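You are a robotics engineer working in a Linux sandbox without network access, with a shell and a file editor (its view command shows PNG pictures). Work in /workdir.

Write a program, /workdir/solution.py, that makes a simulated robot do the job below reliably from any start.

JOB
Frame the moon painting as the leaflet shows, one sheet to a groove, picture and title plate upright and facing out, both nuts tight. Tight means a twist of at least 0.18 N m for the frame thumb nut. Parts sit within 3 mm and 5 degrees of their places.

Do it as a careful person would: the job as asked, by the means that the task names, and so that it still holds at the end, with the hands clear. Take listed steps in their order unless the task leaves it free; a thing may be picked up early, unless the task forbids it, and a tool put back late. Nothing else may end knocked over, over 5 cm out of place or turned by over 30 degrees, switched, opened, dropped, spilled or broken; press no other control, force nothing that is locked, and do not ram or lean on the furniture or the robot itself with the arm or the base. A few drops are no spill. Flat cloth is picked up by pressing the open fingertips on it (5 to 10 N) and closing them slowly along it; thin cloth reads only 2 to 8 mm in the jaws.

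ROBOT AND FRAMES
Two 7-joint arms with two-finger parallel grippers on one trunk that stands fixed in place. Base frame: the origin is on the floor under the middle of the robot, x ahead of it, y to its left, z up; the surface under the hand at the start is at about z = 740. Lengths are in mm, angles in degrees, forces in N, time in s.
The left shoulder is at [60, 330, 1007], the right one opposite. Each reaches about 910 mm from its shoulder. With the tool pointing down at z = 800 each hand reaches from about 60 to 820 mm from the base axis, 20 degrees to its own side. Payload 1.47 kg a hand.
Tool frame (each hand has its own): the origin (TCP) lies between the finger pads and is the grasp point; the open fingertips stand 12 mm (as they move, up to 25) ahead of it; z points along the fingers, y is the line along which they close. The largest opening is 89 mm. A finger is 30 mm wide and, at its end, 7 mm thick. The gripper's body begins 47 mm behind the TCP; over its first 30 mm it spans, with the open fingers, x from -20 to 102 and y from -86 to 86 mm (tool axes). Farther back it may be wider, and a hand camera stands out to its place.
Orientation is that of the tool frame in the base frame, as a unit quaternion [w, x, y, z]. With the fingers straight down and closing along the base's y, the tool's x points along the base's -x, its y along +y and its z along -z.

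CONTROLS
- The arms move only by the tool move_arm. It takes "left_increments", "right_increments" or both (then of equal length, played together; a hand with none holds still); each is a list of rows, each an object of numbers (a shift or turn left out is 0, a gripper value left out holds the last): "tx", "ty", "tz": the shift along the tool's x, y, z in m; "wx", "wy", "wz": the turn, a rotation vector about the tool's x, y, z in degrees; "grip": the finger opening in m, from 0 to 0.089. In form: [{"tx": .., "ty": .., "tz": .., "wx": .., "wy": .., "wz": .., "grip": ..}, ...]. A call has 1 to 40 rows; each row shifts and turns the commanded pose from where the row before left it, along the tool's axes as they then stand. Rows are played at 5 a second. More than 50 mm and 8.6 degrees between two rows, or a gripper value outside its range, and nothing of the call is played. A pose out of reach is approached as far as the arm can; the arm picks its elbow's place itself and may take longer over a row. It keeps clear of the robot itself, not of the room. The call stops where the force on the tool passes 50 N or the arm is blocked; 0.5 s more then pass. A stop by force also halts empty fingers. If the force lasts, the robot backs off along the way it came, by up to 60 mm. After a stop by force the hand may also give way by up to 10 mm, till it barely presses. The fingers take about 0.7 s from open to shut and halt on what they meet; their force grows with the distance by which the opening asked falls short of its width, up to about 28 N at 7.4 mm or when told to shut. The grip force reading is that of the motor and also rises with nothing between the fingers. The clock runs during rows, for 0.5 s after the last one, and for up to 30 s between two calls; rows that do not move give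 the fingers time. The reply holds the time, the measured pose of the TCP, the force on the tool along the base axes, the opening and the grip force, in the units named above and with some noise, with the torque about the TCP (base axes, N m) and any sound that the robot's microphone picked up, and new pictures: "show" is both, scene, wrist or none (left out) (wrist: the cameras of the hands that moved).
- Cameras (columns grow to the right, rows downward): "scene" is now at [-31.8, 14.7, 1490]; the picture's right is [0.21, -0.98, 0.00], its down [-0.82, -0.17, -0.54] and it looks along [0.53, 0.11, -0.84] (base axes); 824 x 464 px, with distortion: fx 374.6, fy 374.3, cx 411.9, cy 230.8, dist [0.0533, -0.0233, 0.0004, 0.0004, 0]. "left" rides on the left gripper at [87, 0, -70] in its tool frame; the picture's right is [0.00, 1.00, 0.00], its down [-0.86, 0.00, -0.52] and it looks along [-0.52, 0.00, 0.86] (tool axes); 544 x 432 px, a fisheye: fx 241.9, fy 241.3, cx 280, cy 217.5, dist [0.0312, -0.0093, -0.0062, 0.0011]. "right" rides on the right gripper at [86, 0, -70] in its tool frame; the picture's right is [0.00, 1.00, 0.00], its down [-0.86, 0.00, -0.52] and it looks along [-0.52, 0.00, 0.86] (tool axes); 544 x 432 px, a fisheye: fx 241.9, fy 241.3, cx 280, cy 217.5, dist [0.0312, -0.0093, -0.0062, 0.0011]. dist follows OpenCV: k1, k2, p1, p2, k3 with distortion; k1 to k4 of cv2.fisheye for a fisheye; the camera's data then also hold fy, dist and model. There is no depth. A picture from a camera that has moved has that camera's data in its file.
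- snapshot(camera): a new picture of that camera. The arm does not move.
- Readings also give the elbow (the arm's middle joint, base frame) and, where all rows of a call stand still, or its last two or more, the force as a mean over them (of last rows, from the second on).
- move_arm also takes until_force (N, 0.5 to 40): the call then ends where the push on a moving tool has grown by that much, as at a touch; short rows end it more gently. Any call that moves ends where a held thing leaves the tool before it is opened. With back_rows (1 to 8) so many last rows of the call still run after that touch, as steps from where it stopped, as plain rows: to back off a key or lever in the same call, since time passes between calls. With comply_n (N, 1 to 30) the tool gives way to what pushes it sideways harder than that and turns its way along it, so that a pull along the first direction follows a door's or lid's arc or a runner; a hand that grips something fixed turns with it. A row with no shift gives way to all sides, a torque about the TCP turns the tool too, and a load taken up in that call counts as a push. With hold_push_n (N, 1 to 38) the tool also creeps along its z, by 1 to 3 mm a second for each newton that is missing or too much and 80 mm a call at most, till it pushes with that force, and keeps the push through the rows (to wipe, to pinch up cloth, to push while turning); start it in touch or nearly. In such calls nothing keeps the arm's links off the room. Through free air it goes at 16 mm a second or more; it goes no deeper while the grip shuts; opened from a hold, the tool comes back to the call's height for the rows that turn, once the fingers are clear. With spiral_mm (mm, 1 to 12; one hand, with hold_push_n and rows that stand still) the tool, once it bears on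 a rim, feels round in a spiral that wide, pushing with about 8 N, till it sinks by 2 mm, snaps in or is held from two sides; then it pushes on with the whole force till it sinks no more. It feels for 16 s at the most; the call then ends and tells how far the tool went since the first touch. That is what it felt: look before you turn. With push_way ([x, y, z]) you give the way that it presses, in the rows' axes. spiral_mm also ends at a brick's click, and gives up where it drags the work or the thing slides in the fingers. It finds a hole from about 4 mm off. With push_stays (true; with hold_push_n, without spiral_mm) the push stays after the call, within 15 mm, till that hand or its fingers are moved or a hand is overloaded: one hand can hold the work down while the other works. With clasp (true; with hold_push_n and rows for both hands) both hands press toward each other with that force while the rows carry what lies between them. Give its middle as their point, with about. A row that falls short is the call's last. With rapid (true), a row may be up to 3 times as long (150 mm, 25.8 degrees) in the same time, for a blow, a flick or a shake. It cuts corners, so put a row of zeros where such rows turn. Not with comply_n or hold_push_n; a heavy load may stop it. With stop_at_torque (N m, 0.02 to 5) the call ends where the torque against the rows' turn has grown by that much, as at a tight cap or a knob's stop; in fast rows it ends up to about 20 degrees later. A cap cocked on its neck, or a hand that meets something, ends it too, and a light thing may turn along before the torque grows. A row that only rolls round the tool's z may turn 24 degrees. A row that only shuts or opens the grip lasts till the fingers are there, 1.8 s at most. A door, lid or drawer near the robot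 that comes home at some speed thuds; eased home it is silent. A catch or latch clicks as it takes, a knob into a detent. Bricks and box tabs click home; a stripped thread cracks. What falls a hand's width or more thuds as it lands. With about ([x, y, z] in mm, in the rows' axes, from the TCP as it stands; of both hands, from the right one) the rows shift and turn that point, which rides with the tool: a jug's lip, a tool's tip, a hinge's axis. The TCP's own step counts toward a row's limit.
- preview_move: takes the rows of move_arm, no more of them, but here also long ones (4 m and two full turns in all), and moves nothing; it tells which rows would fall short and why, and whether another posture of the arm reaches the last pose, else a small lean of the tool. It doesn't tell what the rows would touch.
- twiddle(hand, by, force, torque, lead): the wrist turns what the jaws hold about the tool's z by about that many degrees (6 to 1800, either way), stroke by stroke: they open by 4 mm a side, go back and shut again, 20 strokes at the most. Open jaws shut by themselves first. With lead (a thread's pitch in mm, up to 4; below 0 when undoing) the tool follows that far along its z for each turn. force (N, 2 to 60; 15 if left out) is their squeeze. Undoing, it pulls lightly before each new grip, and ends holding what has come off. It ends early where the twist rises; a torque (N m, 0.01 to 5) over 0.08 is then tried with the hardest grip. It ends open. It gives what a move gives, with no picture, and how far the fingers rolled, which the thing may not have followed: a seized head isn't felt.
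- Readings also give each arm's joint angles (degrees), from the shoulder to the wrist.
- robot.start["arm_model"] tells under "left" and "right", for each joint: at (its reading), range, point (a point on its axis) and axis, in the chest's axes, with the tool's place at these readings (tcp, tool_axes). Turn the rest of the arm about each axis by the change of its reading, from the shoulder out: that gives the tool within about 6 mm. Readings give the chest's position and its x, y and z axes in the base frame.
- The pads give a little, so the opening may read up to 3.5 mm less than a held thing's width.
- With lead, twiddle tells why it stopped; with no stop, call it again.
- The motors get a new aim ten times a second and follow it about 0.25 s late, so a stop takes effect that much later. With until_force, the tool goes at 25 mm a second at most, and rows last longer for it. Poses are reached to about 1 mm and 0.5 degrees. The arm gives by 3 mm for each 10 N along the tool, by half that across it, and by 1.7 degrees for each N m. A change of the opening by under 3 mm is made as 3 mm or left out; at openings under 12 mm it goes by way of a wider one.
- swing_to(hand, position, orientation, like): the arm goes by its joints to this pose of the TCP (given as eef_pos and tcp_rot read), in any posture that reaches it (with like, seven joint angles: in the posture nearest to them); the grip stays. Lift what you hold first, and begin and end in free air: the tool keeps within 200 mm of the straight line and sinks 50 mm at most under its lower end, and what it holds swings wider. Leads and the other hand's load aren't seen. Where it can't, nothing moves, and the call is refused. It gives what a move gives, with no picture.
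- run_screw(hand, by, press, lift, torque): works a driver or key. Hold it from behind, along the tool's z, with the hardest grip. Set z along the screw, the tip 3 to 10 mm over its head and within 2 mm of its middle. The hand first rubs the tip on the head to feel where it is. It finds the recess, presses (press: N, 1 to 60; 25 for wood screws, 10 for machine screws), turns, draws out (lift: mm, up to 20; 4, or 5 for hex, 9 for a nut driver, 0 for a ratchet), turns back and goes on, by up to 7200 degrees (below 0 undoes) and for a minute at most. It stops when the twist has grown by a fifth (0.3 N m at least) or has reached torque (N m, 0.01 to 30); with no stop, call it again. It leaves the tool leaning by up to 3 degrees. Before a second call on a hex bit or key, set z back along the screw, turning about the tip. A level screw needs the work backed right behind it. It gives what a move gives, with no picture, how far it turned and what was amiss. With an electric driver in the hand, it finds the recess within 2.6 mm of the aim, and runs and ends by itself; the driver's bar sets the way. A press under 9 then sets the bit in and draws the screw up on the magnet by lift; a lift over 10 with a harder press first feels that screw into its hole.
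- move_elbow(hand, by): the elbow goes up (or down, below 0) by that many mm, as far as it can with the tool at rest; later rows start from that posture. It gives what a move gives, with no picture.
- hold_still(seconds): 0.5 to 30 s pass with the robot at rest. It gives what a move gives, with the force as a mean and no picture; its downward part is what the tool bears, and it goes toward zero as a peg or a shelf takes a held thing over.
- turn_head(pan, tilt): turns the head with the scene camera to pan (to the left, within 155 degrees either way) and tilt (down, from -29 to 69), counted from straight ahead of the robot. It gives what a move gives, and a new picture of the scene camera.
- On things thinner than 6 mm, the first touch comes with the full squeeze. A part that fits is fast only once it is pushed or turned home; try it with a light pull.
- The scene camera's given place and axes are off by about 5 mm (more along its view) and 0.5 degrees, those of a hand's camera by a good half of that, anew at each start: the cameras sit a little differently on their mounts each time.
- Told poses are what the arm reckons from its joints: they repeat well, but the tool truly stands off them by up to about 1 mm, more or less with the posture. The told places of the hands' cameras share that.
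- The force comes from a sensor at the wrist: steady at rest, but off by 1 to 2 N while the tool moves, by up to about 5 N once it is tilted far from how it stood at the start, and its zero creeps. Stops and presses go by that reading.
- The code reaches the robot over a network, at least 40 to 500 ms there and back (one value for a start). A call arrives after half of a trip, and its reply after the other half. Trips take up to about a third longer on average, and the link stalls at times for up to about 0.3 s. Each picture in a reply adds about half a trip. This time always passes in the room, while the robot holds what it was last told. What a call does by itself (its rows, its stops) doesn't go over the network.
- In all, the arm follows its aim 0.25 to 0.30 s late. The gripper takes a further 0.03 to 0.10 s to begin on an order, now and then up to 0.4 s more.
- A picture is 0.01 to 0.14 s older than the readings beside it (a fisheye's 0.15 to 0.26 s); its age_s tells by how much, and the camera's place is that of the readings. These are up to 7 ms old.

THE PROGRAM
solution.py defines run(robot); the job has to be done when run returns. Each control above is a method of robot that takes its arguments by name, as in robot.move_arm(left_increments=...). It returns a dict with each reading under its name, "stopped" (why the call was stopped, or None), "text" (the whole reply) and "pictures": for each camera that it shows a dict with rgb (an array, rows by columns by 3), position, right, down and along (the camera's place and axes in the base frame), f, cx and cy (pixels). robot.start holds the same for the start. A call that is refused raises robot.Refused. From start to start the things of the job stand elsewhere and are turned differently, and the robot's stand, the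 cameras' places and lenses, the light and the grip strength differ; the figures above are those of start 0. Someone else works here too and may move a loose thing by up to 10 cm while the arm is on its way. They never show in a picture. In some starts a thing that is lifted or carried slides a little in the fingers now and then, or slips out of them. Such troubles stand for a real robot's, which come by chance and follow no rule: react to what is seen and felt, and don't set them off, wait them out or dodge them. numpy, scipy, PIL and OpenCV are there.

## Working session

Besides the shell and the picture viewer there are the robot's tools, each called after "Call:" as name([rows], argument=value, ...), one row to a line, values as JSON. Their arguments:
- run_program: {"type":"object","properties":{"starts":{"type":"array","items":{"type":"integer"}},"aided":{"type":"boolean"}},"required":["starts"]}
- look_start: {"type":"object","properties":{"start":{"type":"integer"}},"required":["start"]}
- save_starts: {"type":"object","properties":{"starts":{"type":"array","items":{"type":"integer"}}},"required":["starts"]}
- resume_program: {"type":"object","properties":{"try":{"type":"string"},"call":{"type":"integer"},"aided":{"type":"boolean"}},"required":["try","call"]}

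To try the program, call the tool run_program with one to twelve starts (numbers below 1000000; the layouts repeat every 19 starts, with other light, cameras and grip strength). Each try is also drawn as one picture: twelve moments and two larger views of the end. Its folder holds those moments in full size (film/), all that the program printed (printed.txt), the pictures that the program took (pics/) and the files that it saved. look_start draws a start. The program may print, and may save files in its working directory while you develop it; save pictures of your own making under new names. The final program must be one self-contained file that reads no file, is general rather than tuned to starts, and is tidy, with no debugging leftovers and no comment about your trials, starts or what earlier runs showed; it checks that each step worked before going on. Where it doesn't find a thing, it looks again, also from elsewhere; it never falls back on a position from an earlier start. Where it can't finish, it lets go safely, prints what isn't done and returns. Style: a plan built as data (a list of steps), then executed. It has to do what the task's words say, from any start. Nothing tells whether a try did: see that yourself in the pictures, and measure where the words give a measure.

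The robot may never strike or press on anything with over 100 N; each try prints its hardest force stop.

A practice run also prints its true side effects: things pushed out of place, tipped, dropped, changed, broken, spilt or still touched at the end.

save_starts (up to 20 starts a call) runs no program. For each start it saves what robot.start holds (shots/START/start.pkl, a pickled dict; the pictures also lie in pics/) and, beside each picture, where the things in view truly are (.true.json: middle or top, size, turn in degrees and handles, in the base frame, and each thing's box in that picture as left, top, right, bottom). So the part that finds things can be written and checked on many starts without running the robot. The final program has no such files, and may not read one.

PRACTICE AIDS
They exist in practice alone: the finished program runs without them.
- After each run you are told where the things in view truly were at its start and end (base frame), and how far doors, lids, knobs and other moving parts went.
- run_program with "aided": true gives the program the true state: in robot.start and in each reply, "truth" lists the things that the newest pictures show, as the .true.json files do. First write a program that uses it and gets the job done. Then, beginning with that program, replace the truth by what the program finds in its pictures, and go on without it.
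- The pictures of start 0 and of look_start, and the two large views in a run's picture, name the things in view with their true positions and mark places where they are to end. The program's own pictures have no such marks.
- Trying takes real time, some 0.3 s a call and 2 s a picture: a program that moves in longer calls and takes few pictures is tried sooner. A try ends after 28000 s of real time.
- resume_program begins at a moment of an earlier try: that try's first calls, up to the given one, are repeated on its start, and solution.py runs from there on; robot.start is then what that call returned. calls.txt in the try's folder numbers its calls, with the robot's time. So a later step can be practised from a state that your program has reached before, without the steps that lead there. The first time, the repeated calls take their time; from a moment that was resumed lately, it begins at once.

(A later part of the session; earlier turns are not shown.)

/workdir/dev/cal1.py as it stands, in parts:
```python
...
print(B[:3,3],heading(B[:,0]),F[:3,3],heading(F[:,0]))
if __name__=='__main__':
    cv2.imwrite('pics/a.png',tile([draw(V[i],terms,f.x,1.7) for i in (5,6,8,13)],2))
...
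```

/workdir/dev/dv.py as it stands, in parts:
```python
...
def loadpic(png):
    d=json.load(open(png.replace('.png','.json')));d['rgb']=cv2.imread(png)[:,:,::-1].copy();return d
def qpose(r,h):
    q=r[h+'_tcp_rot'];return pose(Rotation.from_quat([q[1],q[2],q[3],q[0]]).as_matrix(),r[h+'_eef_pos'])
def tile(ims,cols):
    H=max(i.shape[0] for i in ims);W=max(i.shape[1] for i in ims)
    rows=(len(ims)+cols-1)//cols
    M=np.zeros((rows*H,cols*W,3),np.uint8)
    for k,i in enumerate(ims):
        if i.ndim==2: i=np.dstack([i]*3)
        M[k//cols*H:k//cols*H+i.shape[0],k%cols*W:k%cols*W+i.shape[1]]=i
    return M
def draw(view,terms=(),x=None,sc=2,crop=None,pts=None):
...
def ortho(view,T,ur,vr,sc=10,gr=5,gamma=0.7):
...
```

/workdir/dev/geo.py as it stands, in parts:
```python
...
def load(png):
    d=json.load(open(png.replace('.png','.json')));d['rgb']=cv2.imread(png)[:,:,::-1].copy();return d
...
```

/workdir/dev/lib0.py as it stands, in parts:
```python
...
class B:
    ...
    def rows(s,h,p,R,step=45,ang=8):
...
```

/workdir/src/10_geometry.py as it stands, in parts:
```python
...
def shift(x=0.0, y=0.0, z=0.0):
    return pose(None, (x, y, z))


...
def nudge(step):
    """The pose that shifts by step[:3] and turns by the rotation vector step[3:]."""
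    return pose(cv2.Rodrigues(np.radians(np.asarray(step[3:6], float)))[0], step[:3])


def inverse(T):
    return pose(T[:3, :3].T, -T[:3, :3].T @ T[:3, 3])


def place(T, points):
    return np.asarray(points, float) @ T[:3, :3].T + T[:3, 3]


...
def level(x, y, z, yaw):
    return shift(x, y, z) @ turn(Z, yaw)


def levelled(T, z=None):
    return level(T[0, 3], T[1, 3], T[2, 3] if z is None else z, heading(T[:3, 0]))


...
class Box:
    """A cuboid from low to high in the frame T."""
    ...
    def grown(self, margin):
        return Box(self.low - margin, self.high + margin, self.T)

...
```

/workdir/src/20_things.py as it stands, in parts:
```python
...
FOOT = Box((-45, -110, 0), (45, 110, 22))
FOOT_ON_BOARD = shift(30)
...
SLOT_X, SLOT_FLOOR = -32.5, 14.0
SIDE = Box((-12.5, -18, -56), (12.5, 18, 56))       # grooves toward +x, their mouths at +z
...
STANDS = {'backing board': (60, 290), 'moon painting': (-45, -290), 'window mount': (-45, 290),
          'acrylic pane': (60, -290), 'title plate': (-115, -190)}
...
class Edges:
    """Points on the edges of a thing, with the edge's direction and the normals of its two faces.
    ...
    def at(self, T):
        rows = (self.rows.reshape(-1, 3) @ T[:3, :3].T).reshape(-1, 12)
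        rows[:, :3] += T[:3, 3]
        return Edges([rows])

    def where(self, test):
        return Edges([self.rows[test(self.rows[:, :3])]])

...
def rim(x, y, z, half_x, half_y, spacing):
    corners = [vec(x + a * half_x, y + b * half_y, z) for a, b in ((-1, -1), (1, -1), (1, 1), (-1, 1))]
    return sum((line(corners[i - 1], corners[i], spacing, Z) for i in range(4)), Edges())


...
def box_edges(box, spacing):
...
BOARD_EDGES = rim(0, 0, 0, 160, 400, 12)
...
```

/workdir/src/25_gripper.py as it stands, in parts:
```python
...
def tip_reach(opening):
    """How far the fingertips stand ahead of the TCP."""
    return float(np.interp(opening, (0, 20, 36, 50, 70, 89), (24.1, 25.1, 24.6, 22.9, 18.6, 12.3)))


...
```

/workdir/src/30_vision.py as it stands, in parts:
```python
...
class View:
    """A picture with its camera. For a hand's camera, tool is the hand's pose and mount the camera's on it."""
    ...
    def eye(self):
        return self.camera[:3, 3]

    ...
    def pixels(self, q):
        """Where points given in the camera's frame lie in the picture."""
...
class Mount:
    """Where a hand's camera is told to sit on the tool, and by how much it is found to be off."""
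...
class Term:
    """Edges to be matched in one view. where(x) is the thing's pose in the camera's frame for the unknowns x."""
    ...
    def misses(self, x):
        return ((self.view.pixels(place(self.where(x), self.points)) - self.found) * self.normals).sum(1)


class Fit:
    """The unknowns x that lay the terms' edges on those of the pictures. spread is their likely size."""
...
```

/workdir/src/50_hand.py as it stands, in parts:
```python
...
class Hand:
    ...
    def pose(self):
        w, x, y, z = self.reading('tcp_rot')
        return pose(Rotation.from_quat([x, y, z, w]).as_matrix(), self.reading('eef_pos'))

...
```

Call:
run_program(starts=[0,5,11], aided=true)

```text
start 0: the program ran to its end; ended at 66 s after 50 calls; force stops 0; side effects: none; picture: runs/007_start0/film.png
truly, at the start (base frame, mm): frame foot middle [422.0, 89.0, 829.0], turned -89.0 degrees; grooved frame side middle [595.0, 52.0, 791.0], turned 90.0 degrees; grooved frame side middle [597.0, -87.0, 789.0], turned 1.0 degrees; backing board middle [445.0, 379.0, 808.0], turned -89.0 degrees; moon painting middle [353.0, -202.0, 808.0], turned -89.0 degrees; window mount middle [345.0, 378.0, 808.0], turned -89.0 degrees; acrylic pane middle [458.0, -201.0, 808.0], turned -89.0 degrees; frame top rail middle [283.0, 79.0, 759.0], turned 92.0 degrees; title plate middle [279.0, -103.0, 767.0], turned -89.0 degrees; frame thumb nut middle [318.0, 220.0, 759.0], turned 105.0 degrees; frame thumb nut middle [487.0, -101.0, 759.0], turned 19.0 degrees; picture frame board middle [392.0, 88.0, 757.0], turned -89.0 degrees; picture frame leaflet middle [710.0, 122.0, 873.0], turned -93.0 degrees
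truly, at the end (base frame, mm): frame foot middle [422.0, 89.0, 829.0], turned -89.0 degrees; grooved frame side middle [595.0, 52.0, 791.0], turned 90.0 degrees; grooved frame side middle [597.0, -87.0, 789.0], turned 1.0 degrees; backing board middle [445.0, 379.0, 808.0], turned -89.0 degrees; moon painting middle [353.0, -202.0, 808.0], turned -89.0 degrees; window mount middle [345.0, 378.0, 808.0], turned -89.0 degrees; acrylic pane middle [458.0, -201.0, 808.0], turned -89.0 degrees; frame top rail middle [283.0, 79.0, 759.0], turned 92.0 degrees; title plate middle [279.0, -103.0, 767.0], turned -89.0 degrees; frame thumb nut middle [318.0, 220.0, 759.0], turned 105.0 degrees; frame thumb nut middle [487.0, -101.0, 759.0], turned 19.0 degrees
right [ 300. -430. 1100.] 0 spare 262 roll 157 [  57.7  -67.3  -35.5  126.3  -35.3  112.  -152.6]
left [ 300.  560. 1100.] 60 spare 223 roll -164 [   9.2  -37.4  -35.8  120.1  -20.7   91.5 -141.4]
left [ 368.  318. 1022.] 46 spare 299 roll -132 [  21.6  -35.1  -15.4  138.    -8.8   76.4 -122.9]
left [ 520.  230. 1042.] 21 spare 164 roll -147 [  30.7   -1.7  -18.1  106.4   -0.4   75.4 -146.4]
left [ 331.  147. 1002.] 1 spare 300 roll -145 [  39.8  -29.6   -4.6  138.7   -2.6   70.8 -142.5]
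left [422.  69. 982.] 91 spare 217 roll -53 [ 28.8  -4.6   6.9 119.6   0.5  65.2 -53.5]
left [ 302.   86. 1002.] -179 spare 288 roll 46 [ 22.5 -28.   19.3 136.2   9.3  70.4  37.5]
left [ 503.   30. 1042.] 1 spare 110 roll -145 [  27.6   11.4    7.3   90.7   -1.4   78.2 -144.1]
left [ 300.  560. 1100.] 60 spare 223 roll -164 [  -2.5  -33.3  -28.9  120.9  -15.5   88.9 -147.1]
right [ 377. -172. 1022.] 1 spare 267 roll -155 [  80.8  -35.1  -42.6  130.1  -23.5   78.5 -132.2]
right [ 505. -110. 1042.] 1 spare 143 roll -155 [  89.7    8.   -67.7  100.6    7.6   76.4 -160.6]
right [394. -32. 982.] -89 spare 216 roll -49 [100.6  -8.7 -56.1 119.6  -8.1  65.5 -42.6]
right [ 304.  -34. 1002.] -179 spare 257 roll 50 [ 84.7 -20.9 -30.  129.  -11.   69.5  59.2]
right [ 300. -430. 1100.] 0 spare 262 roll 157 [ -2.6 -43.3 -12.4 130.   -8.1  92.7 168.2]

start 5: the program ran to its end; ended at 80 s after 52 calls; force stops 0; side effects: none; picture: runs/007_start5/film.png
truly, at the start (base frame, mm): frame foot middle [456.0, 88.0, 829.0], turned -90.0 degrees; grooved frame side middle [299.0, 312.0, 808.0], turned 98.0 degrees; grooved frame side middle [576.0, 124.0, 808.0], turned 85.0 degrees; backing board middle [485.0, 378.0, 808.0], turned -90.0 degrees; moon painting middle [380.0, -201.0, 808.0], turned -90.0 degrees; window mount middle [385.0, 379.0, 808.0], turned -90.0 degrees; acrylic pane middle [486.0, -202.0, 808.0], turned -90.0 degrees; frame top rail middle [341.0, 89.0, 759.0], turned -90.0 degrees; title plate middle [309.0, -101.0, 767.0], turned -90.0 degrees; frame thumb nut middle [364.0, 235.0, 759.0], turned -34.0 degrees; frame thumb nut middle [258.0, 76.0, 753.0], turned -34.0 degrees; picture frame board middle [426.0, 88.0, 757.0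], turned -90.0 degrees; picture frame leaflet middle [740.0, 118.0, 873.0], turned -91.0 degrees
truly, at the end (base frame, mm): frame foot middle [456.0, 88.0, 829.0], turned -90.0 degrees; grooved frame side middle [299.0, 312.0, 808.0], turned 98.0 degrees; grooved frame side middle [576.0, 124.0, 808.0], turned 85.0 degrees; backing board middle [485.0, 378.0, 808.0], turned -90.0 degrees; moon painting middle [380.0, -201.0, 808.0], turned -90.0 degrees; window mount middle [385.0, 379.0, 808.0], turned -90.0 degrees; acrylic pane middle [486.0, -202.0, 808.0], turned -90.0 degrees; frame top rail middle [341.0, 89.0, 759.0], turned -90.0 degrees; title plate middle [309.0, -101.0, 767.0], turned -90.0 degrees; frame thumb nut middle [364.0, 235.0, 759.0], turned -34.0 degrees; frame thumb nut middle [258.0, 76.0, 753.0], turned -34.0 degrees
right [ 300. -430. 1100.] 0 spare 262 roll 157 [-23.7 -41.7   0.5 130.1   0.6  91.6 156.6]
left [ 300.  560. 1100.] 60 spare 223 roll -164 [   9.8  -37.8  -36.1  120.3  -21.2   91.6 -141.1]
left [ 406.  318. 1022.] 45 spare 273 roll -133 [  24.4  -27.4  -18.7  132.3   -8.7   73.9 -124.7]
left [ 556.  228. 1042.] 20 spare 134 roll -148 [  30.8    5.7  -20.3   98.4    2.1   76.3 -150. ]
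left [ 366.  148. 1002.] 0 spare 279 roll -149 [  39.5  -23.6   -7.6  133.9   -3.1   69.5 -146.1]
left [456.  68. 982.] 90 spare 193 roll -57 [ 32.6   0.7   1.1 113.5  -0.2  65.9 -56.5]
left [ 336.   88. 1002.] 180 spare 270 roll 41 [ 28.2 -21.5  11.3 132.1   4.4  69.   37.1]
left [ 536.   28. 1042.] 0 spare 86 roll -148 [  30.7   17.4    2.1   82.7   -0.6   80.  -147.3]
left [ 300.  560. 1100.] 60 spare 223 roll -164 [  -0.2  -34.1  -30.3  120.9  -16.6   89.5 -145.8]
right [ 406. -172. 1022.] 0 spare 247 roll -155 [  89.3  -34.4  -51.5  125.5  -26.8   79.  -131.2]
right [ 536. -112. 1042.] 0 spare 120 roll -155 [ 143.9  -21.2 -107.    93.7  -20.4   80.3 -140.8]
right [426. -32. 982.] -90 spare 195 roll -51 [ 142.6    0.8 -103.7  114.6    0.8   65.7  -51.5]
right [ 336.  -32. 1002.] -180 spare 240 roll 47 [ 149.2   37.7 -117.4  123.2   33.5   78.4   18.5]
right [ 300. -430. 1100.] 0 spare 262 roll 157 [  95.2   56.2 -147.8  127.7   27.1  102.7  121. ]

start 11: the program ran to its end; ended at 72 s after 49 calls; force stops 0; side effects: none; picture: runs/007_start11/film.png
truly, at the start (base frame, mm): frame foot middle [526.0, 264.0, 829.0], turned -89.0 degrees; grooved frame side middle [550.0, 105.0, 808.0], turned -134.0 degrees; grooved frame side middle [346.0, 231.0, 808.0], turned -102.0 degrees; backing board middle [549.0, 554.0, 808.0], turned -89.0 degrees; moon painting middle [457.0, -27.0, 808.0], turned -89.0 degrees; window mount middle [449.0, 553.0, 808.0], turned -89.0 degrees; acrylic pane middle [562.0, -26.0, 808.0], turned -89.0 degrees; frame top rail middle [411.0, 262.0, 759.0], turned -89.0 degrees; title plate middle [383.0, 72.0, 767.0], turned -89.0 degrees; frame thumb nut middle [417.0, 426.0, 759.0], turned 162.0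 degrees; frame thumb nut middle [628.0, 182.0, 759.0], turned 41.0 degrees; picture frame board middle [496.0, 263.0, 757.0], turned -89.0 degrees
truly, at the end (base frame, mm): frame foot middle [526.0, 264.0, 829.0], turned -89.0 degrees; grooved frame side middle [550.0, 105.0, 808.0], turned -134.0 degrees; grooved frame side middle [346.0, 231.0, 808.0], turned -102.0 degrees; backing board middle [549.0, 554.0, 808.0], turned -89.0 degrees; moon painting middle [457.0, -27.0, 808.0], turned -89.0 degrees; window mount middle [449.0, 553.0, 808.0], turned -89.0 degrees; acrylic pane middle [562.0, -26.0, 808.0], turned -89.0 degrees; frame top rail middle [411.0, 262.0, 759.0], turned -89.0 degrees; title plate middle [383.0, 72.0, 767.0], turned -89.0 degrees; frame thumb nut middle [417.0, 426.0, 759.0], turned 162.0 degrees; frame thumb nut middle [628.0, 182.0, 759.0], turned 41.0 degrees
right [ 300. -430. 1100.] 0 spare 262 roll 157 [-54.3 -45.4  18.8 129.8  13.4  94.  140.3]
left [ 300.  560. 1100.] 60 spare 223 roll -164 [-104.4  -41.2   39.7  119.7   24.9   93.8  169.3]
left [ 472.  493. 1022.] 46 spare 198 roll -156 [-117.1  -46.6   70.3  111.7   42.9   88.7  170.1]
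left [ 624.  405. 1042.] 21 spare 82 roll -167 [-136.   -45.4   95.6   78.2   45.2   94.2  167.3]
left [ 435.  322. 1002.] 1 spare 264 roll -178 [-79.1 -51.   58.8 127.4  41.7  86.4 144.8]
left [526. 244. 982.] 91 spare 193 roll -78 [-40.3   0.8  51.1 113.8  -0.8  65.7 -78. ]
left [ 406.  261. 1002.] -179 spare 282 roll 12 [-48.7 -39.3  47.3 133.2  28.8  77.2 -14.5]
left [ 607.  205. 1042.] 1 spare 88 roll -166 [-114.3  -55.    83.9   79.2   56.2  101.2  162.2]
left [ 300.  560. 1100.] 60 spare 223 roll -164 [-118.7  -50.2   44.4  118.9   33.2   99.9  159.7]
right [ 481.    3. 1022.] 1 spare 120 roll -143 [  20.7   12.2   19.9   93.6   -4.3   75.1 -139.7]
unreachable right [ 609.   65. 1042.] 1 spare -14 roll -145
right [498. 143. 982.] -89 spare 39 roll -44 [ 41.1  37.1  10.   63.1  -6.2  80.2 -40.6]
right [ 408.  141. 1002.] -179 spare 85 roll 53 [54.2 22.  -0.7 82.4  0.2 75.6 52.7]
right [ 300. -430. 1100.] 0 spare 262 roll 157 [ -9.1 -42.4  -8.1 130.   -5.7  92.3 164.8]
```

```bash
cd /workdir; cat >> dev/dv.py <<'E'
def load_survey(d):
    S=pickle.load(open(d+'/survey.pkl','rb'))
    Ms={}
    for h,T in S['mounts'].items():
        m=Mount.__new__(Mount);m.told=T;m.error=np.eye(4);Ms[h]=m
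    V=[View(p,Ms.get(h),o) for h,p,o in S['views']]
    return V,Ms,S['truth']
def tpose(t,dy=90): return level(*t['centre'],t['yaw']+dy)
def named(tr,n): return [t for t in tr if t['name']==n]
def P4(a): return level(a[0],a[1],a[2],a[3])
def edge_offsets(terms,x,minn=20,tol=1.8):
    import collections
    acc=collections.defaultdict(list)
    for t in terms:
        m=t.misses(x);T=t.where(x);base=t.view.pixels(place(T,t.points))
        D=np.stack([((t.view.pixels(place(T,t.points+0.1*e))-base)*t.normals).sum(1)/0.1 for e in np.eye(3)],1)
        for p,mm,dd,s in zip(t.points,m,D,t.strength):
            ax=np.abs(dd).argmin() if np.abs(dd).min()<0.02 else None
            i=np.abs(t.edges.rows[:,:3]-p).sum(1).argmin(); ax=np.abs(t.edges.rows[i,3:6]).argmax()
            if s>.5 and abs(mm)<tol: acc[(getattr(t,'tag',''),'xyz'[ax],tuple(float(round(v,2)) for v in np.delete(p,ax)))].append(np.r_[np.delete(dd,ax),-mm])
    for k in sorted(acc):
        a=np.array(acc[k])
        if len(a)<minn: continue
        w=np.ones(len(a))
        for it in range(5):
            N=a[:,:2].T@(a[:,:2]*w[:,None])+0.3*np.eye(2);s=np.linalg.solve(N,a[:,:2].T@(w*a[:,2]));r=a[:,:2]@s-a[:,2];w=1/(1+(r/0.5)**2)
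        print(k,len(a),'->',np.array(k[2])+s,'+-',0.4*np.sqrt(np.diag(np.linalg.inv(N))),'rms %.2f'%np.median(np.abs(r)))
E
cat > dev/cal2.py <<'E'
from dv import *
def blockers(tr,B):
    out=[SIDE.at(tpose(t,0)).grown(3) for t in named(tr,'grooved frame side')]
    out+=[Box((-8,-76,0),(8,76,111)).at(B@shift(*STANDS[n])) for n in list(STANDS)[:3]]
    return out
def calib(d,edges):
    V,Ms,tr=load_survey(d);V=[v for v in V if v.mount]
    B0=levelled(tpose(named(tr,'picture frame board')[0]),752);F0=B0@FOOT_ON_BOARD
    blk=blockers(tr,B0);terms=[]
    for i,v in enumerate(V):
        k=0 if v.mount is Ms['left'] else 6
        cam=lambda x,v=v,i=i,k=k: inverse(shift(*x[19+3*i:22+3*i])@v.told@nudge(x[k:k+6]))
        terms.append(Term(v,BOARD_EDGES,lambda x,c=cam:c(x)@B0@P4(x[12:16]),blk+[FOOT.at(F0)]));terms[-1].tag='board'
        terms.append(Term(v,edges,lambda x,c=cam:c(x)@F0@P4([x[16],x[17],x[14],x[18]]),blk));terms[-1].tag='foot'
    f=Fit(terms,[3,3,3,.4,.4,.4]*2+[5,5,3,1,5,5,1]+[0.4]*3*len(V),(8,5,3,2,2,2))
    print(d,'%.2f'%f.support,f.x[:6],f.x[6:12],f.x[12:16],f.x[16:19]);print('   doubt',f.doubt[:19])
    Ms['left'].error=nudge(f.x[:6]);Ms['right'].error=nudge(f.x[6:12])
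    return V,Ms,tr,B0@P4(f.x[12:16]),F0@P4([f.x[16],f.x[17],f.x[14],f.x[18]]),terms,f.x
def freeze(terms,x):
    out=[]
    for t in terms:
        T=t.where(x);t.where=lambda x,T=T:T;out.append(t)
    return out
if __name__=='__main__':
    H=float(sys.argv[1])
    E=box_edges(Box((-45,-110,0),(45,110,H)),4)+rim(SLOT_X,0,H,1.75,31.25,4)+rim(8,83,H,19,13.5,4)+rim(8,-83,H,19,13.5,4)
    allt=[]
    for s in (0,5,11):
        r=calib('runs/007_start%d'%s,E);allt+=freeze(r[5],r[6])
    edge_offsets(allt,None)
E
python3 dev/cal2.py 20.5
```

```text
Traceback (most recent call last):
  File "/workdir/dev/cal2.py", line 29, in <module>
    r=calib('runs/007_start%d'%s,E);allt+=freeze(r[5],r[6])
  File "/workdir/dev/cal2.py", line 8, in calib
    B0=levelled(tpose(named(tr,'picture frame board')[0]),752);F0=B0@FOOT_ON_BOARD
                      ~~~~~~~~~~~~~~~~~~~~~~~~~~~~~~~^^^
IndexError: list index out of range
```

```bash
cd /workdir; cat >> dev/dv.py <<'E'
def layout(s):
    th={}
    for c in ['scene','left','right']:
        for t in json.load(open(f'/workdir/shots/{s%19}/pics/000_{c}.true.json'))['things']: th[(t['name'],tuple(t['centre']))]=t
    return list(th.values())
_ls=load_survey
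def load_survey(d):
    V,Ms,_=_ls(d);return V,Ms,layout(int(d.split('start')[1]))
E
python3 dev/cal2.py 20.5
```

```text
runs/007_start0 0.91 [ 2.65  5.18  1.12 -0.04  0.06 -0.09] [ 0.45  1.05  4.89 -0.09  0.27  0.1 ] [ 0.14  2.16  2.04 -0.18] [ 0.2   1.78 -0.21]
   doubt [0.44 1.03 1.51 0.08 0.06 0.06 0.55 1.1  1.52 0.11 0.07 0.07 0.2  0.35 1.74 0.07 0.19 0.21 0.09]
runs/007_start5 0.90 [-0.34  0.42 -1.61 -0.21  0.    0.29] [ 1.29 -0.34  0.65 -0.34 -0.39  0.15] [-0.63  2.05 -0.9  -0.65] [-0.33  1.4  -0.66]
   doubt [0.47 1.05 1.51 0.09 0.07 0.07 0.61 1.12 1.53 0.12 0.08 0.07 0.21 0.37 1.74 0.07 0.19 0.22 0.09]
runs/007_start11 0.89 [ 2.26  3.65  4.21 -0.26 -0.13  0.17] [ 3.64  1.32 -1.29 -0.27 -0.21 -0.31] [-0.89  1.18 -0.1  -0.35] [-0.78  1.25 -0.34]
   doubt [0.45 1.04 1.51 0.09 0.07 0.07 0.62 1.12 1.53 0.11 0.08 0.07 0.21 0.38 1.74 0.07 0.19 0.22 0.09]
('board', 'x', (-400.0, 0.0)) 343 -> [-400.02   -0.14] +- [0.12 0.16] rms 0.13
('board', 'x', (400.0, 0.0)) 295 -> [399.25   0.74] +- [0.21 0.21] rms 0.10
('board', 'y', (-160.0, 0.0)) 1016 -> [-160.12   -0.26] +- [0.04 0.1 ] rms 0.11
('board', 'y', (160.0, 0.0)) 1138 -> [160.47  -0.88] +- [0.07 0.13] rms 0.11
('foot', 'x', (-110.0, 0.0)) 152 -> [-110.11    3.28] +- [0.08 0.27] rms 0.23
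('foot', 'x', (-110.0, 20.5)) 407 -> [-110.13   20.6 ] +- [0.05 0.14] rms 0.17
('foot', 'x', (-96.5, 20.5)) 232 -> [-95.14  21.89] +- [0.05 0.14] rms 0.29
('foot', 'x', (-69.5, 20.5)) 252 -> [-68.4   21.55] +- [0.04 0.12] rms 0.23
('foot', 'x', (-31.25, 20.5)) 58 -> [-30.9   21.39] +- [0.08 0.23] rms 0.24
('foot', 'x', (31.25, 20.5)) 56 -> [30.82 21.47] +- [0.09 0.22] rms 0.14
('foot', 'x', (69.5, 20.5)) 231 -> [68.24 21.67] +- [0.05 0.12] rms 0.17
('foot', 'x', (96.5, 20.5)) 230 -> [95.37 22.2 ] +- [0.06 0.12] rms 0.15
('foot', 'x', (110.0, 0.0)) 56 -> [109.6    0.56] +- [0.09 0.62] rms 0.20
('foot', 'x', (110.0, 20.5)) 451 -> [109.41  21.76] +- [0.07 0.11] rms 0.13
('foot', 'y', (-45.0, 0.0)) 321 -> [-44.18   0.51] +- [0.14 0.41] rms 0.14
('foot', 'y', (-45.0, 20.5)) 1058 -> [-45.13  19.69] +- [0.03 0.26] rms 0.15
('foot', 'y', (-34.25, 20.5)) 435 -> [-34.13  21.36] +- [0.03 0.15] rms 0.15
('foot', 'y', (-30.75, 20.5)) 435 -> [-30.16  21.32] +- [0.03 0.15] rms 0.12
('foot', 'y', (-11.0, 20.5)) 326 -> [-11.04  21.48] +- [0.04 0.18] rms 0.18
('foot', 'y', (27.0, 20.5)) 326 -> [26.82 20.67] +- [0.05 0.19] rms 0.15
('foot', 'y', (45.0, 20.5)) 1554 -> [44.72 20.9 ] +- [0.03 0.09] rms 0.12
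('foot', 'z', (-45.0, -110.0)) 40 -> [ -44.26 -108.79] +- [0.31 0.43] rms 0.12
('foot', 'z', (-45.0, 110.0)) 38 -> [-44.57 109.49] +- [0.22 0.15] rms 0.22
('foot', 'z', (45.0, -110.0)) 40 -> [  43.28 -109.89] +- [0.22 0.14] rms 0.18
('foot', 'z', (45.0, 110.0)) 22 -> [ 44.27 108.96] +- [0.61 0.21] rms 0.19
```

```bash
cd /workdir; cat > dev/fing.py <<'E'
from dv import *
st=pickle.load(open('shots/1/start.pkl','rb'))
M=Mount(qpose(st,'left'),st['pictures']['left'])
x,B,F=pickle.load(open('dev/cal1.pkl','rb'));M.error=nudge(x[:6])
fs=[('004',n,o) for n,o in ((10,88.8),(24,50),(38,20),(45,0))]
V=[View(loadpic('runs/%s_start1/pics/%03d_left.png'%(r,n)),M,o) for r,n,o in fs]
ims=[]
for v in V:
    h,t=v.opening/2,tip_reach(v.opening)
    E=sum((box_edges(Box((-15,s*h,t-40),(15,s*(h+7),t)),2) for s in (1,-1)),Edges())
    v.rgb=(255*(v.rgb/255.)**0.5).astype(np.uint8)
    c=280-h*1.9
    ims.append(draw(v,sc=5,crop=(c-70,235,c+50,380),pts=place(v.tool,E.rows[:,:3])))
cv2.imwrite('pics/a.png',tile(ims,3))
MR=Mount(qpose(st,'right'),st['pictures']['right'])
ims=[ortho(View(loadpic('runs/004_start1/pics/%03d_right.png'%n),MR,88),pose(np.c_[-X,-Z,-Y],(398,85,1101)),(-120,120),(-125,40),3.8,10) for n in (75,77)]
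cv2.imwrite('pics/b.png',tile(ims,2))
E
python3 dev/fing.py
```

```text
(no output)
```

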